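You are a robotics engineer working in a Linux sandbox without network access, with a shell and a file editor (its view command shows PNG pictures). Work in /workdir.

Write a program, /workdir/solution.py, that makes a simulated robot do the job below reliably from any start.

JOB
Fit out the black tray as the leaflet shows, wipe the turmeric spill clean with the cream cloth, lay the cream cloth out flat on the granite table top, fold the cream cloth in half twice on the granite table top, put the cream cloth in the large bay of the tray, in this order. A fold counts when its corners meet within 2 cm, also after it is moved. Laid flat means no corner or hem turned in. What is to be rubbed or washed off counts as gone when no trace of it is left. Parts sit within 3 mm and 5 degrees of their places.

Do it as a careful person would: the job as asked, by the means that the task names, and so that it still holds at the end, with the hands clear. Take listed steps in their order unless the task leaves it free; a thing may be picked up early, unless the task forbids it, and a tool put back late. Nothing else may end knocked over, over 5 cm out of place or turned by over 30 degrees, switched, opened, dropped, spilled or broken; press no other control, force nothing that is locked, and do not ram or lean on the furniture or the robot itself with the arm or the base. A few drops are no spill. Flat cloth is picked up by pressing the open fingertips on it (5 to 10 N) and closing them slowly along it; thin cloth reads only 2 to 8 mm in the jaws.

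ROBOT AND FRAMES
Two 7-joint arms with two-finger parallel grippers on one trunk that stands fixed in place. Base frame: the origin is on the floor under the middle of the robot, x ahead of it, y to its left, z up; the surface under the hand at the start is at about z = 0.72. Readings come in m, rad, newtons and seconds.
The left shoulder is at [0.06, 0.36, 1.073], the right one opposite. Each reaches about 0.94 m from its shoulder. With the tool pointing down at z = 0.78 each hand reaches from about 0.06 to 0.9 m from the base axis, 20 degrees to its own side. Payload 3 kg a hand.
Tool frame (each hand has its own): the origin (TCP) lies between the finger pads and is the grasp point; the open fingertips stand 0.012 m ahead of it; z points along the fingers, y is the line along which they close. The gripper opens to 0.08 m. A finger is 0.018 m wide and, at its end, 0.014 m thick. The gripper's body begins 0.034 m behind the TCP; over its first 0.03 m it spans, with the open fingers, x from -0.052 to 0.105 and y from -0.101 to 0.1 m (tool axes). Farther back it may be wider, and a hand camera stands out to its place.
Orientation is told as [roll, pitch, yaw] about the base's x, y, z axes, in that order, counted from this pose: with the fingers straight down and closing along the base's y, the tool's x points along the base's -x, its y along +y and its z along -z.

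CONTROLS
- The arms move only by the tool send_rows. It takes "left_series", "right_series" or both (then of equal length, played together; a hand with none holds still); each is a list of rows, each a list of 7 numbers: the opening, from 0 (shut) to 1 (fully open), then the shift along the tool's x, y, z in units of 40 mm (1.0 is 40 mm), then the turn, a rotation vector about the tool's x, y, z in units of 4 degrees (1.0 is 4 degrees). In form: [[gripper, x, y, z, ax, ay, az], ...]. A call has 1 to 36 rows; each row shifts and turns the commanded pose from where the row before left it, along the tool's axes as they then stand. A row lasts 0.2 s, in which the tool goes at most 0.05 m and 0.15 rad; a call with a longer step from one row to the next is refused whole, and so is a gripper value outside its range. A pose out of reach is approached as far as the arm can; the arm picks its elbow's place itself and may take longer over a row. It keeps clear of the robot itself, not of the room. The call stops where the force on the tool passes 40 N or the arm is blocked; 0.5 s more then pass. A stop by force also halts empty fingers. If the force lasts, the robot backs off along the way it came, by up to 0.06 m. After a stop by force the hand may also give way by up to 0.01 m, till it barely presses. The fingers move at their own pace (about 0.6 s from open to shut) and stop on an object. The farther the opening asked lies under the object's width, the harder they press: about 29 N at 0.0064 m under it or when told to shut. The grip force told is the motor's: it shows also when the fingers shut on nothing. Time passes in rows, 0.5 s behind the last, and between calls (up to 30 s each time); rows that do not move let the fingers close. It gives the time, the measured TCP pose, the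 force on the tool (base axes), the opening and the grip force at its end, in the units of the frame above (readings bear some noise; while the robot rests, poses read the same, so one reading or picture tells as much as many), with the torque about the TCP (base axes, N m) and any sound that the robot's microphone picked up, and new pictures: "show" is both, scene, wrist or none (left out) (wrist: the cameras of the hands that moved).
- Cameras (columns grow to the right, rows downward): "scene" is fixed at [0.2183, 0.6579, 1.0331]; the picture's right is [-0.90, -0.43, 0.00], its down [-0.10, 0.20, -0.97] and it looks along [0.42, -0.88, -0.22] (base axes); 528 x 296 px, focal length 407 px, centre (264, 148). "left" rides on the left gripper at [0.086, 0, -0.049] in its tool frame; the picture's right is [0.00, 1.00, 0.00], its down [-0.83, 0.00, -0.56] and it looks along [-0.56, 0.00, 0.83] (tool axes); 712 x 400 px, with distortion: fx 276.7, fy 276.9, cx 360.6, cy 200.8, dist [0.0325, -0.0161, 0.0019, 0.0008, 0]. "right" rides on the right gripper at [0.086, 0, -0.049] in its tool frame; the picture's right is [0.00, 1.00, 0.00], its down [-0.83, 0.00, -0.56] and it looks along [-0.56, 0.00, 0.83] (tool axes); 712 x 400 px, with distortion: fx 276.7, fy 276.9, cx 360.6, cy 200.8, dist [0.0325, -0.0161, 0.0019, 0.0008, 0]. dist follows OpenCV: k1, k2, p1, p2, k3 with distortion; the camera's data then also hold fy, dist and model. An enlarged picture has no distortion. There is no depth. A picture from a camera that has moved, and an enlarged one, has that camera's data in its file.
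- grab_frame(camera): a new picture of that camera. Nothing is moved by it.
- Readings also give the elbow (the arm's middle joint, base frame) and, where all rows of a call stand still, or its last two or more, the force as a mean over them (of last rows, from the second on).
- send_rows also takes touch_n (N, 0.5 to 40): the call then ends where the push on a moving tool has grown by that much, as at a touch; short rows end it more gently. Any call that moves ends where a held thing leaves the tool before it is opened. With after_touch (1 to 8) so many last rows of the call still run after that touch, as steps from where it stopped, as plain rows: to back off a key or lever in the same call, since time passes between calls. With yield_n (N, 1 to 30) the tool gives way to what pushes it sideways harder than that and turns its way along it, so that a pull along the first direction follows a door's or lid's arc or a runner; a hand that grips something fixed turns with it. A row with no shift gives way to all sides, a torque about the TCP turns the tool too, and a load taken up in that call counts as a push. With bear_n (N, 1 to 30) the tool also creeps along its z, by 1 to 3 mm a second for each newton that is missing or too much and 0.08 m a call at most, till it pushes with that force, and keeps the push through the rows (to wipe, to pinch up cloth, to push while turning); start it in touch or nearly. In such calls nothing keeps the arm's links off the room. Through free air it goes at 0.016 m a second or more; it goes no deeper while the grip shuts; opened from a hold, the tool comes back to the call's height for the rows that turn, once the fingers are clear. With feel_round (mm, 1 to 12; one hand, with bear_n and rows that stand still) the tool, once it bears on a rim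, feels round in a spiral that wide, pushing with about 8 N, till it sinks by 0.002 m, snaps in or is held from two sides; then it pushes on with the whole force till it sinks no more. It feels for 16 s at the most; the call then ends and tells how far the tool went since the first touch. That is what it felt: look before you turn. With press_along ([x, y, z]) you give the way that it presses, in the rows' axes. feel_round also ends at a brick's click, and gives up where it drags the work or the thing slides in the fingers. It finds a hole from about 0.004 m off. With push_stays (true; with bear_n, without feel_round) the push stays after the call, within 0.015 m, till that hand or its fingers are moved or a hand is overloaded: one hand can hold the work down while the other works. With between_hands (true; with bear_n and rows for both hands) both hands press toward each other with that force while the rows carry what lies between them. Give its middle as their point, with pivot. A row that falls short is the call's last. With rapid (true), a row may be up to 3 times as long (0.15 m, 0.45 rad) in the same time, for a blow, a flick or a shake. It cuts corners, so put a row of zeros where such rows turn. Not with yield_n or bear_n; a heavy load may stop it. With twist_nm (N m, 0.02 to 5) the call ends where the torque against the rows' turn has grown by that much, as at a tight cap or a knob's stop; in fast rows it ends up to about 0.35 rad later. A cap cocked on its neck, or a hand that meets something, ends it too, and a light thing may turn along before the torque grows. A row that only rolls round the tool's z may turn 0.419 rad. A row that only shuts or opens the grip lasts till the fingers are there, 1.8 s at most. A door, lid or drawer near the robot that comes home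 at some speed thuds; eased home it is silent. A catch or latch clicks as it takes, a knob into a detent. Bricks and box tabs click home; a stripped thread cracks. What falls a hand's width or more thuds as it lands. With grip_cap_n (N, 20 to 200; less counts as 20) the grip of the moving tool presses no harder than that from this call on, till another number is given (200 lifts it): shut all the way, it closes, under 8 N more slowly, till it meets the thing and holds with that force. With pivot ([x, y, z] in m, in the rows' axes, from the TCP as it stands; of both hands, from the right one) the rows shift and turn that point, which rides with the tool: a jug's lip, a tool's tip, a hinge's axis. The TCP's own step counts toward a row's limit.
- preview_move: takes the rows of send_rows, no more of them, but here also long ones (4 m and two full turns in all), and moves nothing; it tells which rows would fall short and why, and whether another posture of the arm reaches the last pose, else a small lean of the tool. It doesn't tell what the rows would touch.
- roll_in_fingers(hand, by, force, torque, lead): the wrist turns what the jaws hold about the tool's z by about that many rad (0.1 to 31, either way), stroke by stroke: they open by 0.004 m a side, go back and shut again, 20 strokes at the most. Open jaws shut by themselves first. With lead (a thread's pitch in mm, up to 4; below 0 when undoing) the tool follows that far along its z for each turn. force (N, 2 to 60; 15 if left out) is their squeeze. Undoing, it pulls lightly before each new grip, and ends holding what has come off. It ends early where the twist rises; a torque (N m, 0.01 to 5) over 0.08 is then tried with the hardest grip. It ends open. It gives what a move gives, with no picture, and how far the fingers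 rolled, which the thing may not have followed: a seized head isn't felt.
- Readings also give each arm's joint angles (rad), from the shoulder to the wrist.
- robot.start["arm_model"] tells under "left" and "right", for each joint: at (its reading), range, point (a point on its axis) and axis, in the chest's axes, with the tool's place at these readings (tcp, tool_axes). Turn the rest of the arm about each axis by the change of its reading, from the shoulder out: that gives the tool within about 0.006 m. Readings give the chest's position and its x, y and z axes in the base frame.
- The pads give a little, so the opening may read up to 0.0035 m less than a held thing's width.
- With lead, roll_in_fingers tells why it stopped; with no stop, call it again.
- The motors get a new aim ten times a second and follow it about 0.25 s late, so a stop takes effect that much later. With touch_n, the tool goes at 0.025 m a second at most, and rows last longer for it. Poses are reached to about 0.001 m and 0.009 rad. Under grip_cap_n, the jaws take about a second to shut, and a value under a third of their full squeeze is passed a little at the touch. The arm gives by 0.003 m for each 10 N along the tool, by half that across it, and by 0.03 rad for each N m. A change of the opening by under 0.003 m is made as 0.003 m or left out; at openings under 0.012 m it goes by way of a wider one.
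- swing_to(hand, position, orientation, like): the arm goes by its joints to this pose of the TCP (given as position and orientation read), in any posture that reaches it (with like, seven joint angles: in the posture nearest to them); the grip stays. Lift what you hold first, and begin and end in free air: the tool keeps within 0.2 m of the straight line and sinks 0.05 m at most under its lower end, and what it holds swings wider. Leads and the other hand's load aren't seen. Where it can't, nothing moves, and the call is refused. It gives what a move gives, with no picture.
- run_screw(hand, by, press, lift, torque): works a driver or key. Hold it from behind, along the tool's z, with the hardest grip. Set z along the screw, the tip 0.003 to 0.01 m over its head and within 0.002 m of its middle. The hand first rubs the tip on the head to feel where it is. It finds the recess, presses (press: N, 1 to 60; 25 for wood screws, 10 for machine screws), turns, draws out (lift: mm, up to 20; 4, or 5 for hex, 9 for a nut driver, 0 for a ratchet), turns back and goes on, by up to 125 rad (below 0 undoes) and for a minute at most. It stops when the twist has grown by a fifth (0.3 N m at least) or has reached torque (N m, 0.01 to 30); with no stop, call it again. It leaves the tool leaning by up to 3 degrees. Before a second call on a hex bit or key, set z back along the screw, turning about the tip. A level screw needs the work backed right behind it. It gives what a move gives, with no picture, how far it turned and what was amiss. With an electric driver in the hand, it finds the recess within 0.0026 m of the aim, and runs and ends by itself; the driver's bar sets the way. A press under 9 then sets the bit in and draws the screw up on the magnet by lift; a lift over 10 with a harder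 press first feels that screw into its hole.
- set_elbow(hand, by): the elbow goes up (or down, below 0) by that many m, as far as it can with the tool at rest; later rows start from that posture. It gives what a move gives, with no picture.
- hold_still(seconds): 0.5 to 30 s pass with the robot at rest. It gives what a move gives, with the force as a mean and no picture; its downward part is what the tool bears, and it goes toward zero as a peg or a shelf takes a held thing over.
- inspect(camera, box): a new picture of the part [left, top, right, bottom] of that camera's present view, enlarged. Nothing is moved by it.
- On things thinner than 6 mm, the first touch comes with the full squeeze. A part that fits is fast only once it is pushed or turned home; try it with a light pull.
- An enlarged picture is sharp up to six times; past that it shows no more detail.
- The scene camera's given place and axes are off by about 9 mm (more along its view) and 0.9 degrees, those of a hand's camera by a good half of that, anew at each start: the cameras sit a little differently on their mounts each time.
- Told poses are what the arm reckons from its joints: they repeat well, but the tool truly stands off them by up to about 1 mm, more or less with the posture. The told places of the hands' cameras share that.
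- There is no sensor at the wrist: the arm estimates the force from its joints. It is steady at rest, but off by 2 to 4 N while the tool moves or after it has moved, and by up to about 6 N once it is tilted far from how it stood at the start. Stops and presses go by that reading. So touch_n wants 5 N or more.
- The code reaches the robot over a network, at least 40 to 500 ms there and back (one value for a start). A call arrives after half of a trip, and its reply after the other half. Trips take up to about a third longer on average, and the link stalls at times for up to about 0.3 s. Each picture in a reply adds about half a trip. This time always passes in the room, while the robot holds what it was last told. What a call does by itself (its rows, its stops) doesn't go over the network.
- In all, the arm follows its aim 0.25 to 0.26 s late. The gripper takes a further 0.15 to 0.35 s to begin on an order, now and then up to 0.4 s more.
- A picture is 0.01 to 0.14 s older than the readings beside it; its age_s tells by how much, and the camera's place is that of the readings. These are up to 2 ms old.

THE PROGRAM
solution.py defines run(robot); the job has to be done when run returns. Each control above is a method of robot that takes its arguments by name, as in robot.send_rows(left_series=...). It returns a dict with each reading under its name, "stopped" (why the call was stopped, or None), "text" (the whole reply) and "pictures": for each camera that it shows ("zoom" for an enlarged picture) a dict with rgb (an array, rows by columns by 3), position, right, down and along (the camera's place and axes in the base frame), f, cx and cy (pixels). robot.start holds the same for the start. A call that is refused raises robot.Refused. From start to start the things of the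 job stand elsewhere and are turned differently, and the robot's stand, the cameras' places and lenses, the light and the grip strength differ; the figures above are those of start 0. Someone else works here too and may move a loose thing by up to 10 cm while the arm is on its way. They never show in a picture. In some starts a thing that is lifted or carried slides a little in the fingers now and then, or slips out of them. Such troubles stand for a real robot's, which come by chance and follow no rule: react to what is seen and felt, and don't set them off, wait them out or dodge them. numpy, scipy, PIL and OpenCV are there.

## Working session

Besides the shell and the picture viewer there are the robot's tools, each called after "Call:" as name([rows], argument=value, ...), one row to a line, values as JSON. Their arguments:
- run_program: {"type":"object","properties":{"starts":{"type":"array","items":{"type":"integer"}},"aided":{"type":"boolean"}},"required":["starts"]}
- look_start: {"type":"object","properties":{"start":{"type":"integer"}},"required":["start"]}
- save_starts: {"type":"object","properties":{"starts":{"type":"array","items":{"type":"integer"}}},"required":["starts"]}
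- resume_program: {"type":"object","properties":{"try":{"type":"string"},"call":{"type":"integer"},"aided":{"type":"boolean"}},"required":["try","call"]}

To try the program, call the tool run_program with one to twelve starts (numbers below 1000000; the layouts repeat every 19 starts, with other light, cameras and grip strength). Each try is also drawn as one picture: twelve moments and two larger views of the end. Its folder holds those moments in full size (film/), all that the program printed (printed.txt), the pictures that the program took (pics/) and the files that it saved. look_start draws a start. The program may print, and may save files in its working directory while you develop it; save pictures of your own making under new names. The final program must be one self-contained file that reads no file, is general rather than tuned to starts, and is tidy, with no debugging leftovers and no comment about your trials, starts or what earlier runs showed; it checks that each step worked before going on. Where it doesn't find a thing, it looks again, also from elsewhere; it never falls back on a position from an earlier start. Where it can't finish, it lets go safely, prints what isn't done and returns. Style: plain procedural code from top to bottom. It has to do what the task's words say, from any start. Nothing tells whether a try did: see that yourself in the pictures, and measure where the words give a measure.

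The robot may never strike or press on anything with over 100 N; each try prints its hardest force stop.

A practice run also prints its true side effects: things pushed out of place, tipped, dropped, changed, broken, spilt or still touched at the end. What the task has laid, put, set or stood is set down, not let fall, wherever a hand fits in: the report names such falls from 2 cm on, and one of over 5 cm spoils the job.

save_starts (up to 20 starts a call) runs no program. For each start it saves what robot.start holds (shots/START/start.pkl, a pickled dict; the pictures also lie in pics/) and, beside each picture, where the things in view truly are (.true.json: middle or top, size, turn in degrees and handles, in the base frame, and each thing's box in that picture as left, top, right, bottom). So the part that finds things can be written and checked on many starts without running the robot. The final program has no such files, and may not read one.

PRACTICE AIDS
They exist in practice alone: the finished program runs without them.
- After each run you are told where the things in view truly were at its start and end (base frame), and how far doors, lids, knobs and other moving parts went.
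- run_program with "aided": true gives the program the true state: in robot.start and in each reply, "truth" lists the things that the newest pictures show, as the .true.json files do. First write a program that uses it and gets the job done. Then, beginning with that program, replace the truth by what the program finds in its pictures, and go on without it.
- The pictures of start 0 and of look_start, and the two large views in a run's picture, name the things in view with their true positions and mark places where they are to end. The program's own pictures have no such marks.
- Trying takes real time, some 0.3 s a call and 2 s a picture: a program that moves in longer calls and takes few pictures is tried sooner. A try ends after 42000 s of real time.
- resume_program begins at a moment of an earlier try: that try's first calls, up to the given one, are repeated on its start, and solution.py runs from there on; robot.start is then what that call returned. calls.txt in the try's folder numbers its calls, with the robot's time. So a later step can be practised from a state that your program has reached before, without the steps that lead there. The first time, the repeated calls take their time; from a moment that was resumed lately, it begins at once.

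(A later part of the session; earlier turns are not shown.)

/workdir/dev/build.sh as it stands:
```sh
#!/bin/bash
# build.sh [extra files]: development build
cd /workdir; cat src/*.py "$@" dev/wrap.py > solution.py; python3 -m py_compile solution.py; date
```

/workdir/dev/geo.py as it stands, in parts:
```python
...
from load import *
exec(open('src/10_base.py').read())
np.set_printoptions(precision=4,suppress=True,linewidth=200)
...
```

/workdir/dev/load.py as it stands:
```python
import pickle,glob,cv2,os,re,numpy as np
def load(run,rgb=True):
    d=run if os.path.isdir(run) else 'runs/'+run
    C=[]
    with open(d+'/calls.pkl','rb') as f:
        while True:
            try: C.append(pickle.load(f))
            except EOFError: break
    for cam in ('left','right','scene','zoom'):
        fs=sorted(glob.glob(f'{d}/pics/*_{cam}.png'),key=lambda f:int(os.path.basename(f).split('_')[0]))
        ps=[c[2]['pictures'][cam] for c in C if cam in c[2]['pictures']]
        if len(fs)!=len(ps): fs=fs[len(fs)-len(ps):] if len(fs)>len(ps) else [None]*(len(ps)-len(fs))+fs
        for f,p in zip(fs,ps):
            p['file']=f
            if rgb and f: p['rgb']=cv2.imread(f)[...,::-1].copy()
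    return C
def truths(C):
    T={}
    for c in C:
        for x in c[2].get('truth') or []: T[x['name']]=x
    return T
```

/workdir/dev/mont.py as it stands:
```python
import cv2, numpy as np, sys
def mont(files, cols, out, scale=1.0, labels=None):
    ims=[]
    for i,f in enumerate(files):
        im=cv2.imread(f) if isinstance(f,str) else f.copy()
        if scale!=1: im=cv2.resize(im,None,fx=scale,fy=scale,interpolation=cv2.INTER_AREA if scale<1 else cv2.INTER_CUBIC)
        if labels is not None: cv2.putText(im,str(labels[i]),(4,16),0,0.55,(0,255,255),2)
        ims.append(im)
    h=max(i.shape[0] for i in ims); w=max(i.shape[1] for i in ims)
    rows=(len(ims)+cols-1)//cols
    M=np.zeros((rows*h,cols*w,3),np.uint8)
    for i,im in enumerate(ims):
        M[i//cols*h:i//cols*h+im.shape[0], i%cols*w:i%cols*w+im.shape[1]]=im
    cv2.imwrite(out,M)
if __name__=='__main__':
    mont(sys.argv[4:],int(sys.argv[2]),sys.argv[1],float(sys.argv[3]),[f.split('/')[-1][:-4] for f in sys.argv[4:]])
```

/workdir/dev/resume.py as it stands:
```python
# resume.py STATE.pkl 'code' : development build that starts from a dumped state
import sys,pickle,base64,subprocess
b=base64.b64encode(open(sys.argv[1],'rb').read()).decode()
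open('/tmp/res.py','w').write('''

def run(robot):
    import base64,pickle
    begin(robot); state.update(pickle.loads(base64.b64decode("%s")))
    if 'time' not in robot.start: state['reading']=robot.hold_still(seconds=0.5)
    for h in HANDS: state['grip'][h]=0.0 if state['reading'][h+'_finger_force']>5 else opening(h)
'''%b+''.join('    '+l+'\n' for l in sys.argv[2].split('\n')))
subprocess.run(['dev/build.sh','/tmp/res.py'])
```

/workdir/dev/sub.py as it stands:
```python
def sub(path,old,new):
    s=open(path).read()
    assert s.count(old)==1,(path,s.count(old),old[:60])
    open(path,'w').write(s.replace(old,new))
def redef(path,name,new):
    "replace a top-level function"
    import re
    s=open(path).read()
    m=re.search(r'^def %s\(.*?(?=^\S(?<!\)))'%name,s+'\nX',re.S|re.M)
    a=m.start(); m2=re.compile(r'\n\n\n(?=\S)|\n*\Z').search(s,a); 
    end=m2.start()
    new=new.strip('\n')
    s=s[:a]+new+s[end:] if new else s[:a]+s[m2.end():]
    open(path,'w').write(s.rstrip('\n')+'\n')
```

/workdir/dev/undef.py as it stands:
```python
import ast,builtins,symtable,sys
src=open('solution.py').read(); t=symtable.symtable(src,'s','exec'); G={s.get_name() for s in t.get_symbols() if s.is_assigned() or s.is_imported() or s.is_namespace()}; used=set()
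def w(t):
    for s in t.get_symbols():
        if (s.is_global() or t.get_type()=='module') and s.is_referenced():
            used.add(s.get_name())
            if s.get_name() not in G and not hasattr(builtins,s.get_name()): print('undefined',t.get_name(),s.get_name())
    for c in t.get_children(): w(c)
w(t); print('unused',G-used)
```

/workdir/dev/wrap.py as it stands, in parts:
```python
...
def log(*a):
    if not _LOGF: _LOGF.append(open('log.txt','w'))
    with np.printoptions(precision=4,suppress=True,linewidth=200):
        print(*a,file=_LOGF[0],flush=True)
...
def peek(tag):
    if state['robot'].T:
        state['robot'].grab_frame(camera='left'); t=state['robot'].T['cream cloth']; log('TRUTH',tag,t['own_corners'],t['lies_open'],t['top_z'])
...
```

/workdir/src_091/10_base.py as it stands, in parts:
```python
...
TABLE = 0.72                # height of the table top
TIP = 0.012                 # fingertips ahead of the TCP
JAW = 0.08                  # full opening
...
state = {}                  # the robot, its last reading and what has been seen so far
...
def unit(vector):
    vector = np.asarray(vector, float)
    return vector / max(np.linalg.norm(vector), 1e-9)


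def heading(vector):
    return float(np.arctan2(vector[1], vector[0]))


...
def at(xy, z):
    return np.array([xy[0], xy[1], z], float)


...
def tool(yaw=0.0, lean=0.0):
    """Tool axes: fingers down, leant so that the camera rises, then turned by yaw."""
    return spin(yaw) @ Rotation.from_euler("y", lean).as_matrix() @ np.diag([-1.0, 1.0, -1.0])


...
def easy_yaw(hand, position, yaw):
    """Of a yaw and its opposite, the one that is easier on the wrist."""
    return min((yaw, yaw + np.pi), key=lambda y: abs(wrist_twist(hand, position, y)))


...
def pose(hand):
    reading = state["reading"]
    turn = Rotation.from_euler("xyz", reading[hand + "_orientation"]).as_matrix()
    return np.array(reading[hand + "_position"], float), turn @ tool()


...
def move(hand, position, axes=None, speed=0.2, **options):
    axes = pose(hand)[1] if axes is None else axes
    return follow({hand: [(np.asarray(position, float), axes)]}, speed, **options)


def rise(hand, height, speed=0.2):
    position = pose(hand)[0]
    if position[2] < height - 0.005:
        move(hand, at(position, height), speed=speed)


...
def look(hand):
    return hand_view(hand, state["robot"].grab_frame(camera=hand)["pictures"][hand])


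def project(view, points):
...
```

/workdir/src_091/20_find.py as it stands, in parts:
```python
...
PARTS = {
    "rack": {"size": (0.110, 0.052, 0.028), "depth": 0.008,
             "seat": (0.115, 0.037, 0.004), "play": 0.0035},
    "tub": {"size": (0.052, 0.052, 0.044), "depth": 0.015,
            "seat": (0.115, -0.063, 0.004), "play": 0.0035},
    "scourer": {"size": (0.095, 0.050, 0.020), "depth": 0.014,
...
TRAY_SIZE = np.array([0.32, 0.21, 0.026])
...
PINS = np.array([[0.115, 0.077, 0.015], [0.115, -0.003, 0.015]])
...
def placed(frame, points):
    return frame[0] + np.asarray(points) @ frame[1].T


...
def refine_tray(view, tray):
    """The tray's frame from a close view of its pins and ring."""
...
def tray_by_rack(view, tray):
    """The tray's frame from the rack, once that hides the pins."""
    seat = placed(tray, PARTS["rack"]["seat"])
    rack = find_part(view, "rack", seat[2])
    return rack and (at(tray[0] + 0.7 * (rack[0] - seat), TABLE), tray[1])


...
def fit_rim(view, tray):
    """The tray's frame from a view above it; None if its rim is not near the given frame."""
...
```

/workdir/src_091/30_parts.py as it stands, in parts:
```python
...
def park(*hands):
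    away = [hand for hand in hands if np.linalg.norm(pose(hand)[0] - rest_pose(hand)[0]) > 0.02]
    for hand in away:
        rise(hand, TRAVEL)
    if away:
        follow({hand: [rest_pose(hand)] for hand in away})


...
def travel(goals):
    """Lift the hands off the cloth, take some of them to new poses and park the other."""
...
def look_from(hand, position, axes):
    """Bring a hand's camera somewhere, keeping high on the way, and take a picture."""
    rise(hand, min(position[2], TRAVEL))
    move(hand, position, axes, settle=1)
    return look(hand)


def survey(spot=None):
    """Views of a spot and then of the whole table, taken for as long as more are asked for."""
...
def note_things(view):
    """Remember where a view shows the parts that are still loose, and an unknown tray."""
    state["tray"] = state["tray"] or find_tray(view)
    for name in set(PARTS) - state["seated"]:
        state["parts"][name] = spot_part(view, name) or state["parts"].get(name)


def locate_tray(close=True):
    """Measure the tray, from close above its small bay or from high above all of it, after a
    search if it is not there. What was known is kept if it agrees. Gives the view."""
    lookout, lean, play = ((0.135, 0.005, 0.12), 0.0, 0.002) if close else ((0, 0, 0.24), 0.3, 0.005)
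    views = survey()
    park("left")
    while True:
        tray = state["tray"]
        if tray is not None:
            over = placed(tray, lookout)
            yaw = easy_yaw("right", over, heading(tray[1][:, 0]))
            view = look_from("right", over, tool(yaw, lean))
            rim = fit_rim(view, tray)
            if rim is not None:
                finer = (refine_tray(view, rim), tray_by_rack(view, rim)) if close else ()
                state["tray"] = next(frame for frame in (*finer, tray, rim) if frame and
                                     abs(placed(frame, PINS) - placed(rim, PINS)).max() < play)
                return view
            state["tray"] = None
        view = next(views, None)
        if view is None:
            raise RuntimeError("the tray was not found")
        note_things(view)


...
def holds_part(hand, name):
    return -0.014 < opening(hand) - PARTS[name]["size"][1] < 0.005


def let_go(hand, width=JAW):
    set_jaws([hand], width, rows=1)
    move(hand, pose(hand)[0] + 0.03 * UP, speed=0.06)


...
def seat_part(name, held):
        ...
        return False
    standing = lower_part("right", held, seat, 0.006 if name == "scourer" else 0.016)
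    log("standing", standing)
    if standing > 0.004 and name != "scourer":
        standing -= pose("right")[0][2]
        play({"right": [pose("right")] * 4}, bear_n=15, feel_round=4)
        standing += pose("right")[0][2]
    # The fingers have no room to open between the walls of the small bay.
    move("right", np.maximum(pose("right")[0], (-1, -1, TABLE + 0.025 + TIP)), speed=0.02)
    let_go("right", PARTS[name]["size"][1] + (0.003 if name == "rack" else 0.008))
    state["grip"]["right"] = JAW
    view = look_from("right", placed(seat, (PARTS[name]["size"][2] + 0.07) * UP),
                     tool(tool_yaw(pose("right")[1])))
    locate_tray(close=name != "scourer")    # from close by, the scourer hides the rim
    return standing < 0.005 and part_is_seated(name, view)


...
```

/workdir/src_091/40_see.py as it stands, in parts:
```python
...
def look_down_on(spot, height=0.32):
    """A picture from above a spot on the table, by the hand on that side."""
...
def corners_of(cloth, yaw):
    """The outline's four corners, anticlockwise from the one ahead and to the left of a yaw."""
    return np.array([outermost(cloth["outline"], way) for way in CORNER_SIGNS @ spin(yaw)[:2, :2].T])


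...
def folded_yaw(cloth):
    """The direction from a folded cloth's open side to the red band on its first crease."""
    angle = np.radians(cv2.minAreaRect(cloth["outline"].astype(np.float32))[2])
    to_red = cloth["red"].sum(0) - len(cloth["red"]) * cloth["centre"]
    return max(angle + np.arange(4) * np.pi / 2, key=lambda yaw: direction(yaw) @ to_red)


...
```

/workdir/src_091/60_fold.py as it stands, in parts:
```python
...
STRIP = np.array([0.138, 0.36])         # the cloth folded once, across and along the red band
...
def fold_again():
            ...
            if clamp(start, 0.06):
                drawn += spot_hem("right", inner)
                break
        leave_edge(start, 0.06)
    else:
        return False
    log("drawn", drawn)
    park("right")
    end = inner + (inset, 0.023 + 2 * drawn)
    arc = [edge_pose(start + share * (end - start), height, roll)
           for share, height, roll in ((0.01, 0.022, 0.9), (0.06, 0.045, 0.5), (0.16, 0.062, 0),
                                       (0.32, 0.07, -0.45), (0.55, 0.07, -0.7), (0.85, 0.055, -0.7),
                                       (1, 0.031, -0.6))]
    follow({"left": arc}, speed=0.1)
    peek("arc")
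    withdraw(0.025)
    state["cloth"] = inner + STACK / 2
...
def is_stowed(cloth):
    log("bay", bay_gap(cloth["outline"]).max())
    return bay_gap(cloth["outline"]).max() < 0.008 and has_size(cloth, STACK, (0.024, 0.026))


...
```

```bash
cd /workdir && for r in runs/091_start4*; do echo == $r; grep -E '^(size|WIDTH|drawn|near|strip|STAGE f|stack|bay)' $r/log.txt | cut -c1-110 | awk '/STAGE flat/{p=1} p' | tr '\n' ';' | sed 's/WIDTH/W/g; s/  */ /g' | cut -c1-900; echo; done
```

```text
== runs/091_start456
STAGE flat 141 294.5;W 0.0029 0.0029;W 0.0029 0.0029;near [0.441 0.2805] [ 0.4497 -0.0707];STAGE fold1 154 326.1;size [ 5. -10. -5. 15.];strip [-0.047 -0.2663] 0.04378214346206599 0.3504102761925233;strip [-0.0004 -0.0007] 0.009004006981724988 0.3504102761925233;W 0.0032;drawn 0.0015000000000000013;size [ 3. -4. -3. 15.];STAGE fold2 177 370.3;W 0.0029;stack [-0.0123 -0.1996] -1.5232132281242876 0.14405105501553406;stack [-0.0205 -0.0818] -0.0096149654878106 0.14405105501553406;stack [ 0.0006 -0.0009] 0.0 0.14405105501553406;W 0.0045;W 0.0042;bay -0.01485110830312357;size [ -5. -11. 5. 13.];W 0.0029;bay -0.015919853020410116;size [ -9. -11. 7. 12.];

== runs/091_start457
STAGE flat 145 333.9;W 0.0025 0.0031;W 0.0025 0.0031;near [0.4601 0.2798] [ 0.4665 -0.0725];STAGE fold1 158 370.7;size [ 3. -1. -1. 7.];strip [ 0.0067 -0.3191] -0.023741179141459234 0.35880421987027256;strip [ 0.0019 -0.0023] -0.005967290654588453 0.35880421987027256;W 0.0028;drawn 0.0040000000000000036;size [ 0. -0. -2. -8.];STAGE fold2 181 423.1;W 0.0028;stack [-0.0158 -0.2068] -1.5707963267948966 0.14400000000000002;stack [-0.0214 -0.0827] -0.04164245596718619 0.14400000000000002;stack [ 0.0014 -0.001 ] 0.0 0.14400000000000002;W 0.0047;W 0.0043;bay -0.022263182240246163;size [ 2. -23. 5. 1.];W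 0.0028;bay -0.020607672661642387;size [ -1. -28. 3. 0.];

== runs/091_start458
STAGE flat 174 326.6;W 0.0042 0.0031;W 0.002 0.0028;near [0.4635 0.288 ] [ 0.4647 -0.0587];STAGE fold1 187 358.0;size [ -4. -13. -3. 6.];strip [ 0.0962 -0.4614] 0.013423899736415557 0.34742336605192325;strip [ 0.0049 -0.0055] -0.019677439858031498 0.34742336605192325;strip [-0.0049 0.0015] 0.010744666753973675 0.34742336605192325;W 0.0031;drawn 0.0020000000000000018;size [ 8. -1. -2. -1.];STAGE fold2 218 414.0;W 0.0028;stack [-0.0209 -0.1966] -1.5388920564099111 0.14478798784978708;stack [-0.0212 -0.0816] -0.012986376584742665 0.14478798784978708;stack [-0.0011 -0.0007] 0.0 0.14478798784978708;W 0.0048;W 0.0045;bay -0.017328185300654844;size [ -8. -12. 16. 4.];W 0.0028;bay -0.01773106977387788;size [ -9. -11. 16. 7.];

== runs/091_start459
STAGE flat 155 291.9;W 0.0026 0.0026;W 0.0026 0.0026;near [0.4673 0.2752] [ 0.4695 -0.077 ];STAGE fold1 168 318.2;size [ 4. -12. 0. 9.];strip [-0.0487 -0.3618] 0.17748864306011125 0.34784572944857434;strip [ 0.0007 -0.0033] -0.009423697420385402 0.34784572944857434;W 0.0033;drawn 0.0030000000000000027;size [ 6. -2. -3. -13.];STAGE fold2 191 360.2;W 0.0029;stack [-0.0134 -0.2005] -1.5707963267948966 0.14849999999999997;stack [-0.0136 -0.2007] -1.5220552856823204 0.14849999999999997;stack [-0.0214 -0.0808] -0.011764009571233913 0.14849999999999997;stack [-0.0006 0.0021] -0.10866124185535586 0.14849999999999997;stack [0.001 0.0006] -0.021974199885056223 0.14849999999999997;W 0.005;W 0.0044;bay -0.013629320223238373;size [ 3. -22. 9. -1.];W 0.0029;bay -0.014200000000000018;size [ 3. -22. 9. -1.];

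== runs/091_start460
STAGE flat 161 380.7;W 0.0032 0.0026;W 0.0032 0.0026;near [0.4516 0.2669] [ 0.4676 -0.0868];STAGE fold1 174 417.8;size [ 2. -10. -1. 7.];strip [ 0.0104 -0.3384] -0.04781958766902239 0.35035128319031056;strip [ 0.0004 -0.0014] 8.212341792379618e-05 0.35035128319031056;W 0.0125;drawn 0.006000000000000005;size [ 2. -4. -5. 5.];STAGE fold2 197 468.3;W 0.0029;stack [-0.0146 -0.1989] -1.5398782249615675 0.14176726812848484;stack [-0.0173 -0.0842] 0.0 0.14176726812848484;stack [-0.0001 -0.0002] 0.0 0.14176726812848484;W 0.0045;W 0.0045;bay -0.016300000000000023;size [ -2. -17. 2. 10.];W 0.0029;bay -0.01740818303716775;size [ -5. -18. 2. 10.];

== runs/091_start461
STAGE flat 196 383.9;W 0.0026 0.0024;W 0.0025 0.0024;near [0.468 0.273] [ 0.4702 -0.0748];STAGE fold1 209 422.0;size [ 4. -4. -4. 11.];strip [ 0.0001 -0.3747] -0.013720907528684378 0.35623693107423043;strip [ 0.0011 -0.0027] -0.012265967383500165 0.35623693107423043;W 0.0029;drawn 0.0015000000000000013;size [ 5. -3. -2. 10.];STAGE fold2 232 464.1;W 0.0029;stack [-0.0124 -0.1996] -1.5707963267948966 0.15000000000000002;stack [-0.0225 -0.0775] 0.0 0.15000000000000002;stack [ 0.0011 -0.004 ] 0.0 0.15000000000000002;stack [ 0.001 -0.001] 0.0 0.15000000000000002;W 0.0045;W 0.0041;bay -0.016282842404181028;size [ 0. -11. 7. 13.];W 0.0029;bay -0.015699582405096238;size [ 1. -11. 6. 13.];

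== runs/091_start462
STAGE flat 162 321.1;W 0.0027 0.0027;W 0.0027 0.0027;near [0.4708 0.2802] [ 0.4743 -0.0757];STAGE fold1 175 354.6;size [ 4. -3. -1. 8.];strip [ 0.0157 -0.3235] -0.03226323908093276 0.35708892101780987;strip [ 0.0049 -0.001 ] -0.014397153342526892 0.35708892101780987;W 0.0027;drawn 0.0015000000000000013;size [ 4. 2. -8. -5.];STAGE fold2 198 399.6;W 0.0027;stack [-0.0124 -0.2029] -1.5974567289637862 0.14916697351875524;stack [-0.019 -0.0811] -0.024686508780814798 0.14916697351875524;stack [ 0.0003 -0.0017] -0.009523589934096854 0.14916697351875524;W 0.0047;W 0.0043;bay -0.014699999999999977;size [ 1. -7. 5. 6.];W 0.0027;bay -0.01789950001087158;size [ 1. -9. 3. 5.];

== runs/091_start463
STAGE flat 199 388.7;W 0.0023 0.0023;W 0.0023 0.0023;near [0.4606 0.2744] [ 0.4661 -0.0823];STAGE fold1 212 421.5;size [-16. -26. -13. 6.];W 0.0023 0.0023;W 0.0023 0.0023;W 0.0023 0.0023;W 0.0023 0.0023;W 0.0023 0.0059;W 0.0023 0.002;STAGE flat 404 805.3;W 0.0023 0.0023;W 0.0023 0.0023;near [0.4509 0.2781] [ 0.4688 -0.0732];STAGE fold1 417 831.5;size [-0. -5. 1. 5.];strip [ 0.0113 -0.3708] -0.051962670413651324 0.3549043100198833;strip [0.0028 0.0005] 0.005447677215475899 0.3549043100198833;W 0.0027;drawn 0.0040000000000000036;size [ 2. -8. 1. 1.];STAGE fold2 440 873.9;W 0.0027;stack [-0.0101 -0.2009] -1.5519307599488847 0.14128617250509867;stack [-0.0161 -0.0817] 0.0 0.14128617250509867;stack [ 0.0013 -0.0014] 0.018516559585156855 0.14128617250509867;W 0.0043;W 0.0043;bay -0.014999289603520469;size [ 12. -17. 6. 5.];W 0.0027;bay -0.0195740529709877;size [ 2. -20. 2. 5.];

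== runs/091_start464
STAGE flat 178 334.6;W 0.0024 0.0024;W 0.0024 0.0024;near [0.462 0.279] [ 0.4643 -0.0717];STAGE fold1 191 361.7;size [ 3. -4. -1. 8.];strip [-0.0132 -0.3678] 0.04069605741367788 0.35569414229422686;strip [ 0.0012 -0.0026] -0.002196474519034375 0.35569414229422686;W 0.0027;drawn 0.0015000000000000013;size [ 1. -1. -10. 1.];STAGE fold2 214 406.9;W 0.003;stack [-0.0138 -0.2016] -1.5707963267948966 0.14700000000000008;stack [-0.0216 -0.08 ] 0.0 0.14700000000000008;stack [ 0.0011 -0.0005] 0.0 0.14700000000000008;W 0.0045;W 0.0042;bay -0.015171597203436887;size [ 3. -10. 4. 4.];W 0.003;bay -0.015439202338122182;size [ 3. -9. 3. 5.];

== runs/091_start465

== runs/091_start466
STAGE flat 158 328.5;W 0.0027 0.0027;W 0.0027 0.0027;near [0.4706 0.2982] [ 0.4785 -0.0545];STAGE fold1 171 357.6;size [ 2. -4. -2. 9.];strip [ 0.1115 -0.4526] -0.03197053251030724 0.3556701363285028;strip [ 0.0013 -0.0032] -0.010993309016172681 0.3556701363285028;W 0.0034;drawn 0.0030000000000000027;size [ 4. -2. -5. 4.];STAGE fold2 194 406.1;W 0.003;stack [-0.016 -0.1984] -1.5707963267948966 0.15149999999999997;stack [-0.0181 -0.0742] -0.029403495542374536 0.15149999999999997;stack [ 0.0013 -0.0025] 0.0 0.15149999999999997;W 0.0046;W 0.0046;bay -0.016204911330096286;size [ 1. -12. 7. 11.];W 0.003;bay -0.018257735596383592;size [ 2. -15. 6. 10.];

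== runs/091_start467
STAGE flat 158 328.4;W 0.0018 0.0024;W 0.0018 0.0024;near [0.4185 0.2715] [ 0.42 -0.08];STAGE fold1 171 357.7;size [ 2. -9. 1. 8.];strip [-0.0323 -0.4328] 0.012447663614993054 0.3514806567404944;strip [ 0.0028 -0.0001] -0.01065061806275125 0.3514806567404944;W 0.0027;drawn 0.0020000000000000018;size [ 5. -3. -3. -0.];STAGE fold2 194 405.9;W 0.0029;stack [-0.0162 -0.1992] -1.5707963267948966 0.14400000000000002;stack [-0.0223 -0.0814] -0.010988647904911275 0.14400000000000002;stack [-0.0008 -0.0005] 0.0 0.14400000000000002;W 0.0046;W 0.0043;bay -0.016846233353442028;size [ -9. -12. 14. 9.];W 0.0029;bay -0.014932777783795356;size [ -9. -13. 14. 10.];
```

```bash
cd /workdir && python3 - <<'E'
import sys; sys.path.insert(0,'dev')
from sub import *
sub('src/30_parts.py','''    move("right", np.maximum(pose("right")[0], (-1, -1, TABLE + 0.025 + TIP)), speed=0.02)
    let_go("right", PARTS[name]["size"][1] + (0.003 if name == "rack" else 0.008))
''','''    rise("right", TABLE + TRAY_SIZE[2] + TIP + 0.003, speed=0.02, slack=0.001)
    let_go("right", PARTS[name]["size"][1] + 0.008)
''')
sub('src/10_base.py','''def rise(hand, height, speed=0.2):
    position = pose(hand)[0]
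    if position[2] < height - 0.005:
        move(hand, at(position, height), speed=speed)
''','''def rise(hand, height, speed=0.2, slack=0.005):
    position = pose(hand)[0]
    if position[2] < height - slack:
        move(hand, at(position, height), speed=speed)
''')
sub('src/30_parts.py','PARTS[name]["size"][1] < 0.005','PARTS[name]["size"][1] < 0.0017')
redef('src/30_parts.py','locate_tray','''
def locate_tray(close=True):
    """Measure the tray, from close above its small bay or from high above all of it, after a
    search if it is not there, till two measures agree. Gives the view."""
    lookout, lean, play = ((0.135, 0.005, 0.12), 0.0, 0.002) if close else ((0, 0, 0.24), 0.3, 0.005)
    views = survey()
    for _ in range(12):
        tray = state["tray"]
        if tray is None:
            if (view := next(views, None)) is None:
                break
            note_things(view)
            continue
        park("left")
        over = placed(tray, lookout)
        view = look_from("right", over, tool(easy_yaw("right", over, heading(tray[1][:, 0])), lean))
        rim = state["tray"] = fit_rim(view, tray)
        finer = (refine_tray(view, rim), tray_by_rack(view, rim)) if close and rim else ()
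        for frame in (*finer, tray):
            if frame and rim and abs(placed(frame, PINS) - placed(rim, PINS)).max() < play:
                state["tray"] = frame
                return view
    raise RuntimeError("the tray was not found")
''')
E
cat dev/k.py; for r in runs/0*/; do grep -l 'TRUTH stowed' $r/log.txt 2>/dev/null; done | cut -d/ -f2 | cut -d_ -f1 | uniq -c
```

```text
# k.py RUNGLOB : corner offsets (from c2, the bottom one) at each stage
import sys,re,glob,itertools,numpy as np
def cs(l): return np.array(eval(l[l.index('[['):l.index(']]')+2]))*1000
def gap(c): return round(max(np.linalg.norm(a-b) for a,b in itertools.combinations(c,2)))
def f(v): return ','.join('%d'%round(x) for x in v)
def rel(c): return ' '.join(f(c[i]-c[2]) for i in (3,0,1))+' =%d'%gap(c)
for d in sorted(glob.glob('runs/'+sys.argv[1]+'*')):
    o=[d.split('start')[1]]; n=0; w=''
    for l in open(d+'/log.txt'):
        if l.startswith('VAR'): o.append(l[4:].strip())
        if l.startswith('sheet'): n+=1
        if l.startswith('WIDTH'): w=l.split()[-1]
        if l.startswith('TRUTH flat'): o.append('flat(%d)'%n)
        if l.startswith('TRUTH fold1'):
            c=cs(l); o.append('f1 '+f(c[0]-c[1])+' '+f(c[3]-c[2]))
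        if l.startswith('drawn'): o.append('dr %.0f'%(1000*float(l.split()[1])))
        for t in ('fold2','held','in','rel ','stowed','patted'):
            if l.startswith('TRUTH '+t): o.append(t+(' w%.1f '%(1000*float(w)) if t in('held','in') else ' ')+rel(cs(l)))
        if l.startswith(('Runtime','System','Value','Key','Type','Index','Name')): o.append(l.strip()[:60])
    print(' | '.join(o))
     10 017
      7 019
      1 038
      1 055
      1 056
      1 057
      1 058
      1 059
      1 060
      1 062
      1 063
      1 065
      1 067
      4 068
     12 074
      1 075
     11 076
      1 081
      9 082
     11 083
```

```bash
cd /workdir && for r in 074 076 082 083; do python3 dev/k.py $r | sed -E 's/flat\([0-9]+\) \| //; s/ \| held[^|]*\| in[^|]*//' | grep stowed | cut -c1-170; done
```

```text
381 | f1 3,2,10 3,4,14 | dr 2 | fold2 -2,3,1 1,4,3 -2,12,4 =13 | stowed -17,4,3 5,-6,0 5,-11,3 =27
382 | f1 0,0,7 2,2,12 | dr 4 | fold2 -2,2,2 5,5,3 3,12,4 =13 | stowed 0,2,5 -14,-4,4 -7,-19,6 =22
383 | f1 3,2,8 9,5,19 | dr 3 | fold2 -1,6,3 6,0,3 3,7,8 =11 | stowed -8,-1,2 19,5,0 27,-4,0 =35
384 | f1 4,1,10 2,4,14 | dr 4 | fold2 -3,4,1 4,2,2 1,9,3 =10 | stowed 5,-2,3 8,8,11 19,-2,5 =20
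386 | f1 1,1,9 2,4,15 | dr 2 | fold2 -3,3,1 8,2,3 3,9,4 =11 | stowed 39,4,7 39,3,9 67,-4,0 =67
387 | f1 1,2,6 1,4,14 | dr 3 | fold2 -3,4,2 6,-1,2 4,5,4 =10 | stowed -1,-3,2 4,1,2 15,-5,1 =16
390 | f1 3,-1,7 4,7,15 | dr 5 | fold2 -1,8,3 6,3,3 2,8,5 =10 | stowed -16,2,4 8,7,1 24,-2,0 =40
391 | f1 0,5,13 -7,8,18 | dr 0 | fold2 -16,8,2 -5,0,2 -4,8,10 =18 | stowed 1,9,2 -22,15,22 25,-5,-2 =56
392 | f1 7,0,2 10,6,12 | dr 1 | fold2 7,6,2 8,0,3 2,4,4 =9 | stowed -12,-1,1 3,8,0 15,3,0 =27
397 | f1 1,1,7 0,2,14 | dr 1 | fold2 -3,2,1 3,5,3 2,10,5 =11 | stowed 10,2,4 27,-17,0 36,-30,0 =47
398 | f1 -9,-3,3 -6,24,15 | dr 1 | fold2 -7,23,12 9,-4,0 7,6,5 =34 | stowed 10,-3,3 26,4,17 64,-6,0 =64
9 | f1 -2,0,7 17,0,21 | dr 2 | fold2 1,3,2 1,6,3 3,13,5 =14 | stowed -18,0,9 27,0,-8 30,-6,-10 =52
399 | f1 4,1,9 12,-1,21 | dr 4 | fold2 -1,0,2 3,5,3 -2,11,4 =12| stowed -1,-6,14 -3,-6,15 -5,-4,19 =20
401 | f1 -29,-14,0 -4,1,13 | dr 9 | fold2 -8,2,3 -8,-5,3 28,-4,5 =37| stowed -12,-7,2 -15,-8,3 19,-19,8 =36
402 | f1 2,4,7 2,3,14 | dr 3 | fold2 -3,2,2 6,-2,2 1,9,4 =12| stowed -10,-17,16 2,-18,13 -5,-17,20 =27
404 | f1 -9,-6,-15 -1,0,-8 | dr 2 | fold2 -3,5,3 0,1,-3 3,5,-1 =8| stowed -2,-4,5 -1,13,-8 5,1,-1 =21
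405 | f1 3,2,9 2,2,14 | dr 3 | fold2 -2,1,1 3,-3,2 -1,4,3 =8| stowed -2,-2,2 2,-3,10 -3,-2,9 =11
409 | f1 -13,-7,5 1,8,12 | dr 4 | fold2 -1,9,4 7,4,4 12,6,9 =16| stowed 7,-39,2 4,-47,5 8,-44,8 =47
412 | f1 0,1,5 2,2,12 | dr 3 | fold2 -2,2,1 4,-1,2 3,5,4 =7| stowed -5,-4,4 2,-8,11 -4,-6,15 =17
413 | f1 -3,5,9 3,9,12 | dr 4 | fold2 -1,9,2 7,3,3 9,12,5 =16| stowed 12,-21,0 -5,-37,0 -10,-34,9 =37
414 | f1 -4,0,7 3,7,12 | dr 2 | fold2 -1,7,4 4,-1,5 4,7,10 =13| stowed 0,-17,-1 1,-25,2 -8,-23,9 =26
415 | f1 -1,4,6 -6,12,13 | dr 2 | fold2 -7,11,6 5,0,3 0,13,10 =17| stowed -10,0,4 -10,3,28 -11,8,29 =32
417 | f1 -35,-4,2 1,-1,14 | dr 12 | fold2 -3,-1,8 -1,-9,7 30,-6,10 =33| stowed 0,-17,1 -7,-21,32 22,-11,38 =45
418 | side | f1 5,4,8 2,6,13 | dr 3 | fold2 -2,6,1 4,-4,1 -2,7,3 =13| stowed 3,-2,-2 -5,-3,-3 5,-5,-5 =10
419 | side | f1 12,2,2 15,8,13 | dr 2 | fold2 12,7,3 14,-7,0 2,-3,0 =16| stowed 5,11,-1 -6,11,-2 -2,-2,-3 =15
420 | end | f1 -5,-1,7 3,5,14 | dr 3 | fold2 -1,4,1 4,-7,1 6,-2,3 =12| stowed 4,3,-1 7,-2,-1 7,2,-9 =12
421 | end | f1 -10,-5,9 4,1,13 | dr 4 | fold2 0,1,2 4,-7,2 12,-7,5 =15| stowed 0,-2,-2 -2,-11,-3 -10,-9,-5 =14
422 | side | f1 6,2,7 1,5,14 | dr 4 | fold2 -3,4,3 9,-5,2 3,1,3 =15| stowed 3,-1,-3 -6,4,-2 0,1,-5 =10
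423 | end | f1 1,-1,8 3,4,14 | dr 3 | fold2 -2,3,1 5,-5,1 3,0,3 =11| stowed 2,2,-2 -2,-7,-3 -3,-3,-5 =10
425 | end | f1 4,3,7 1,1,11 | dr 3 | fold2 -3,1,1 4,-17,0 -2,-7,2 =19| stowed 2,0,-2 -3,-19,-1 0,-14,-4 =20
427 | end | f1 -9,-9,6 3,10,12 | dr 4 | fold2 0,10,2 -5,4,5 12,2,3 =17| stowed 3,6,-3 8,-1,-3 0,-1,-10 =11
429 | side | f1 -3,0,7 5,1,14 | dr 2 | fold2 0,2,2 9,-7,2 10,-1,4 =13| stowed 0,1,-2 -7,6,-3 1,6,-5 =10
430 | f1 12,-1,2 13,4,14 | dr 2 | fold2 9,5,2 7,-4,2 -5,0,2 =15| stowed 5,8,-2 -1,2,-4 9,-10,-4 =19
431 | f1 0,0,6 1,-1,12 | dr 4 | fold2 -2,0,2 -2,-10,2 -4,-6,4 =10| stowed -1,-2,-3 -6,-10,1 3,-10,-5 =12
433 | f1 2,-1,13 -4,19,12 | dr 4 | fold2 -1,16,4 -2,0,4 -6,5,7 =17| stowed 13,1,-4 1,-9,-5 7,-11,-10 =16
434 | f1 -1,-2,9 2,1,13 | dr 2 | fold2 -1,1,1 1,-5,2 1,1,4 =6| stowed 0,-1,-2 -5,-4,-4 2,-4,-5 =8
435 | f1 -5,-1,6 3,0,14 | dr 2 | fold2 -1,-1,2 1,-4,2 4,0,5 =6| stowed -4,0,-2 -5,-2,-4 2,1,-5 =8
436 | f1 -5,-3,6 1,-1,13 | dr 3 | fold2 -3,-1,2 1,-4,2 5,-2,5 =9| stowed -3,-2,-4 -4,-3,-5 0,-1,-7 =7
437 | f1 -7,0,1 5,1,14 | dr 5 | fold2 1,2,2 1,-6,3 6,-4,5 =9| stowed -1,1,-2 -6,-5,-3 0,-3,-5 =8
438 | f1 0,0,7 2,2,14 | dr 3 | fold2 -2,1,1 0,-3,2 -3,5,3 =9| stowed 0,-2,-2 -1,-8,-4 8,-9,-5 =13
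443 | f1 0,2,1 5,6,14 | dr 1 | fold2 0,5,2 -1,-5,4 -3,1,5 =10| stowed 5,0,-2 -3,-6,-8 6,-8,-10 =14
445 | f1 -8,-1,-13 7,-1,-8 | dr 3 | fold2 6,4,5 8,-2,0 13,-3,2 =13| stowed 4,3,-4 -4,16,6 -7,20,-3 =21
447 | f1 -5,-2,10 4,0,13 | dr 3 | fold2 0,1,2 -2,1,3 4,4,5 =8| stowed -2,2,-2 1,-2,-2 6,-1,-4 =9
```

```bash
cd /workdir && cat dev/top.py; grep -n STAGE runs/091_start460/log.txt; ls runs/091_start460
```

```text
# top.py RUNGLOB STAGES [offset] [half] : top views of the cloth in the last (or offset) picture before each stage
import sys,glob,pickle; sys.path.insert(0,'dev')
from load import *
from mont import mont
for f in sorted(glob.glob('src/*.py')): exec(open(f).read())
def log(*a): pass
ims=[];L=[]; a=sys.argv
for r in sorted(glob.glob('runs/'+a[1]+'*')):
    C=load(r,rgb=False); lines=open(r+'/log.txt').read().split('\n')
    for st in a[2].split(','):
        st,_,off=st.partition(':'); off=int(off or -1)
        for n in [int(l.split()[2]) for l in lines if l.startswith('STAGE '+st)][-1:]:
            S=pickle.load(open(r+'/state_%s.pkl'%st,'rb'))
            ps=[(k,h) for k,c in enumerate(C) for h in HANDS if h in c[2]['pictures']]
            k,h=ps[sum(k<=n for k,_ in ps)+off]; p=C[k][2]['pictures'][h]; p['rgb']=cv2.imread(p['file'])[...,::-1].copy()
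            view=make_view(p,S['mount'][h],S['grey'][h]); half=float(a[3]) if len(a)>3 else 0.115
            rgb,_=top_view(view,make_grid(S['cloth'],half,half/(125 if half<0.15 else 185)),TABLE+0.006)
            ims.append(np.clip(rgb**0.8*105,0,255).astype(np.uint8)[::-1,::-1,::-1].copy()); L.append(r[-3:]+st[:5])
mont(ims,6 if half<0.15 else 4,'view/a.png',1,L)
27:STAGE begun 5 18.1
147:STAGE fitted 76 156.7
178:STAGE wiped 100 230.9
187:STAGE edge 106 239.0
265:STAGE flat 161 380.7
283:STAGE fold1 174 417.8
315:STAGE fold2 197 468.3
358:STAGE overhang 229 532.7
402:STAGE stowed 256 595.8
calls.pkl
calls.txt
film
film.png
log.txt
pics
printed.txt
solution.py
state_begun.pkl
state_edge.pkl
state_fitted.pkl
state_flat.pkl
state_fold1.pkl
state_fold2.pkl
state_overhang.pkl
state_stowed.pkl
state_wiped.pkl
```

```bash
cd /workdir && cat > dev/cv.py <<'E'


def close_views(tag, corner, way, z=0.0):
    way = unit(way); hand = "left" if corner[1] > 0.1 else "right"
    for lean, ahead in ((0.0, 0.02), (-0.5, -0.01)):
        state["grip"][hand] = JAW
        travel({hand: (at(corner - ahead * way, TABLE + 0.06 + z), tool(heading(-way), lean))})
        v = look(hand)
        u, w = project(v, at(corner - 0.012 * way, TABLE + 0.006))
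        box = [int(max(0, u - 125)), int(max(0, w - 70)), int(min(712, u + 125)), int(min(400, w + 70))]
        state["robot"].inspect(camera=hand, box=box)
        log("CLOSE", tag, lean, state["robot"].n)
    peek(tag)
E
python3 - <<'E'
import subprocess
s=open('/workdir/dev/resume.py').read().replace("['dev/build.sh','/tmp/res.py']","['dev/build.sh','dev/cv.py','/tmp/res.py']")
open('/workdir/dev/resume.py','w').write(s)
E
python3 dev/resume.py runs/091_start460/state_fold1.pkl 'robot.grab_frame(camera="left"); cloth=scan_cloth(); peek("fold1")
_,outer,inner,_=corners_of(cloth, folded_yaw(cloth))
close_views("f1l",outer,np.array([-1.,1])); close_views("f1r",inner,np.array([-1.,-1]))
fold_again(); peek("fold2"); cloth=scan_cloth()
close_views("f2",corners_of(cloth, folded_yaw(cloth))[2],np.array([-1.,-1]))
locate_tray(close=False); slide_tray(frame_on_table((min(0.6, room()[0] - 0.19), min(0.0, state["cloth"][1] - 0.27)), 0.0))
lay_in_bay(take_stack()); cloth=scan_cloth(); peek("stowed")
close_views("st",corners_of(cloth, 0)[2],np.array([-1.,-1]),0.01)'
```

```text
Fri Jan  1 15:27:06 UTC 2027
```

Call:
resume_program(try="091_start460", call=174, aided=true)

```text
start 460: the program ran to its end; ended at 635 s after 114 calls; force stops 0; side effects: none; picture: runs/092_start460/film.png
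truly, at the start (base frame, m): yellow rack middle [0.673, -0.198, 0.734], turned -48.0 degrees; white soap tub middle [0.771, -0.067, 0.742], turned 74.0 degrees; green scourer middle [0.572, -0.03, 0.73], turned 109.0 degrees; cream cloth middle [0.604, 0.242, 0.725], its own corners [[0.595, 0.276, 0.725], [0.472, 0.083, 0.724], [0.528, 0.234, 0.722], [0.74, 0.4, 0.721]], 56% lying open; turmeric spill middle [0.59, -0.1, 0.72], turned -90.0 degrees; granite table top top [0.65, -0.1, 0.72], turned -90.0 degrees; large bay of the tray top [0.602, -0.435, 0.724], turned -90.0 degrees; black tray middle [0.645, -0.435, 0.733], turned -90.0 degrees
truly, at the end (base frame, m): yellow rack middle [0.713, 0.036, 0.738], turned -90.0 degrees; white soap tub middle [0.714, -0.064, 0.746], turned 103.0 degrees; green scourer middle [0.714, 0.037, 0.762], turned 90.0 degrees; cream cloth middle [0.556, -0.007, 0.73], its own corners [[0.472, -0.071, 0.728], [0.472, -0.066, 0.728], [0.475, -0.079, 0.726], [0.482, -0.081, 0.725]], 26% lying open; granite table top top [0.65, -0.1, 0.72], turned -90.0 degrees; large bay of the tray top [0.555, -0.001, 0.724], turned -90.0 degrees; black tray middle [0.598, -0.001, 0.733], turned -90.0 degrees
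```

```bash
cd /workdir; grep -E '^(TRUTH|size|WIDTH|drawn)' runs/092_start460/log.txt | cut -c1-150; ls runs/092_start460/pics | grep zoom | grep png; python3 -c "
from PIL import Image
import glob
fs=sorted(glob.glob('runs/092_start460/pics/*zoom*.png'))
ims=[Image.open(f) for f in fs]; print(ims[0].size)
W=Image.new('RGB',(1240,350*4))
for i,im in enumerate(ims): W.paste(im.resize((620,348)),((i%2)*620,(i//2)*350))
W.save('view/a.png')
"
```

```text
TRUTH fold1 [[0.465, -0.088, 0.721], [0.475, -0.085, 0.737], [0.45, 0.263, 0.732], [0.448, 0.265, 0.722]] 0.53 0.738
TRUTH f1l [[0.465, -0.088, 0.721], [0.475, -0.085, 0.737], [0.45, 0.263, 0.732], [0.448, 0.265, 0.722]] 0.53 0.738
TRUTH f1r [[0.465, -0.088, 0.721], [0.475, -0.085, 0.737], [0.45, 0.263, 0.732], [0.448, 0.265, 0.722]] 0.53 0.738
size [ 1. -8. -1.  7.]
WIDTH 0.0032
drawn 0.003500000000000003
TRUTH arc [[0.457, 0.251, 0.721], [0.467, 0.255, 0.737], [0.465, 0.252, 0.744], [0.463, 0.262, 0.759]] 0.25 0.769
size [ 2. -5. -1.  7.]
TRUTH fold2 [[0.457, 0.251, 0.721], [0.463, 0.252, 0.722], [0.46, 0.249, 0.724], [0.456, 0.253, 0.725]] 0.27 0.745
TRUTH f2 [[0.457, 0.251, 0.721], [0.463, 0.252, 0.722], [0.46, 0.249, 0.724], [0.456, 0.253, 0.725]] 0.27 0.745
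WIDTH 0.0029
TRUTH overhang [[0.451, 0.601, 0.705], [0.451, 0.6, 0.714], [0.449, 0.604, 0.714], [0.453, 0.607, 0.714]] 0.26 0.741
WIDTH 0.0045
TRUTH held [[0.452, 0.617, 0.721], [0.452, 0.611, 0.726], [0.452, 0.616, 0.727], [0.458, 0.618, 0.732]] 0.26 0.746
WIDTH 0.0045
TRUTH in [[0.471, -0.05, 0.777], [0.474, -0.058, 0.758], [0.473, -0.066, 0.766], [0.478, -0.07, 0.763]] 0.24 0.783
TRUTH stowed [[0.472, -0.071, 0.728], [0.472, -0.066, 0.728], [0.475, -0.079, 0.726], [0.482, -0.081, 0.725]] 0.26 0.749
TRUTH st [[0.472, -0.071, 0.728], [0.472, -0.066, 0.728], [0.475, -0.079, 0.726], [0.482, -0.081, 0.725]] 0.26 0.749
221_zoom.png
225_zoom.png
230_zoom.png
234_zoom.png
271_zoom.png
275_zoom.png
331_zoom.png
334_zoom.png
(712, 398)
```

View /workdir/view/a.png

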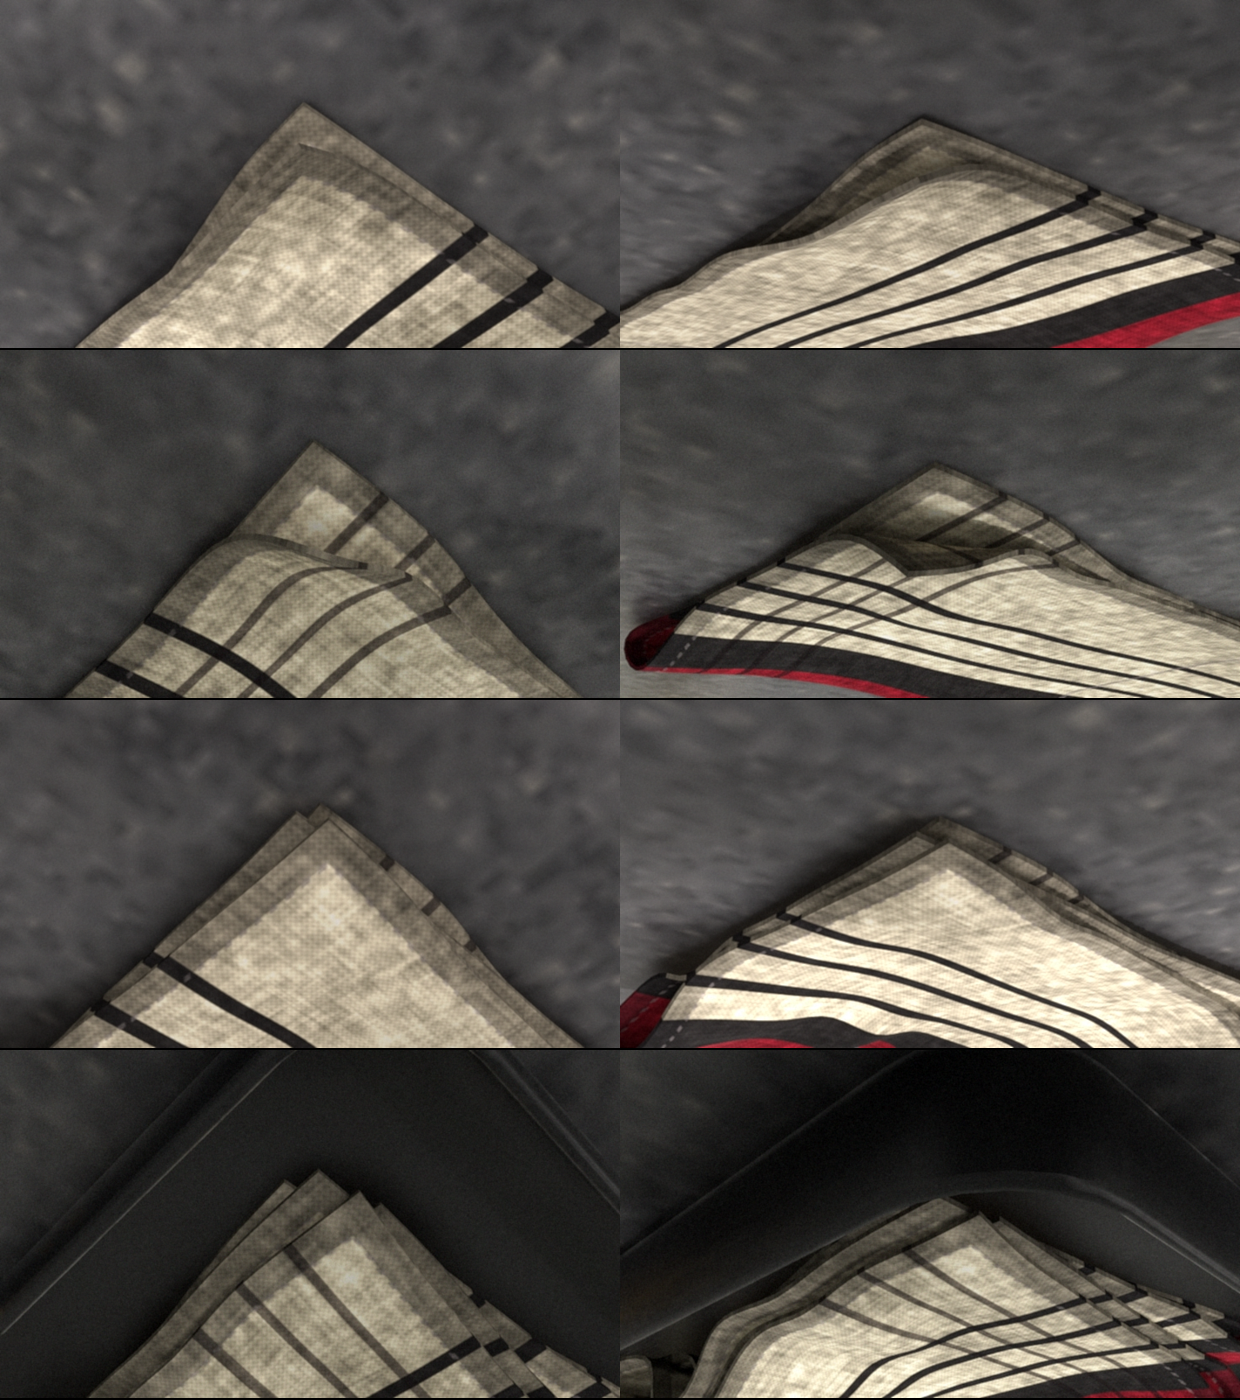

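```bash
cd /workdir && cat > dev/cv.py <<'E'


_has_size = has_size
def has_size(cloth, size, slack):
    ok = _has_size(cloth, size, slack)
    yaw = folded_yaw(cloth); corners = corners_of(cloth, yaw)
    stage = "f1" if size is STRIP else "f2" if slack[0] < 0.022 else "st"
    sides = np.linalg.norm(corners - np.roll(corners, -1, axis=0), axis=1)
    for i in {"f1": (1, 2), "f2": (2,), "st": (1,)}[stage]:
        view = look_down_on(corners[i] + (0.075, 0), 0.1)
        t = state["robot"].T.get("cream cloth")
        view["rgb"] = view["rgb"].astype(np.float16)
        _pk.dump(dict(view=view, corners=corners, i=i, yaw=yaw, stage=stage, sides=sides - np.tile(size, 2), truth=t and t["own_corners"]),
                 open("corner_%04d_%s%d.pkl" % (state["robot"].n, stage, i), "wb"))
    return ok
E
python3 - <<'E'
import sys; sys.path.insert(0,'/workdir/dev')
from sub import *
sub('/workdir/src/60_fold.py','end = inner + (inset, 0.023 + 2 * drawn)','end = inner + (inset + 0.0025, 0.023 + 2 * drawn)')
sub('/workdir/src/60_fold.py','STACK, (0.024, 0.026))','STACK, (0.024, 0.034))')
E
dev/build.sh dev/cv.py; python3 dev/undef.py
```

```text
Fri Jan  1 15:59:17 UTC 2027
unused {'begin'}
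```

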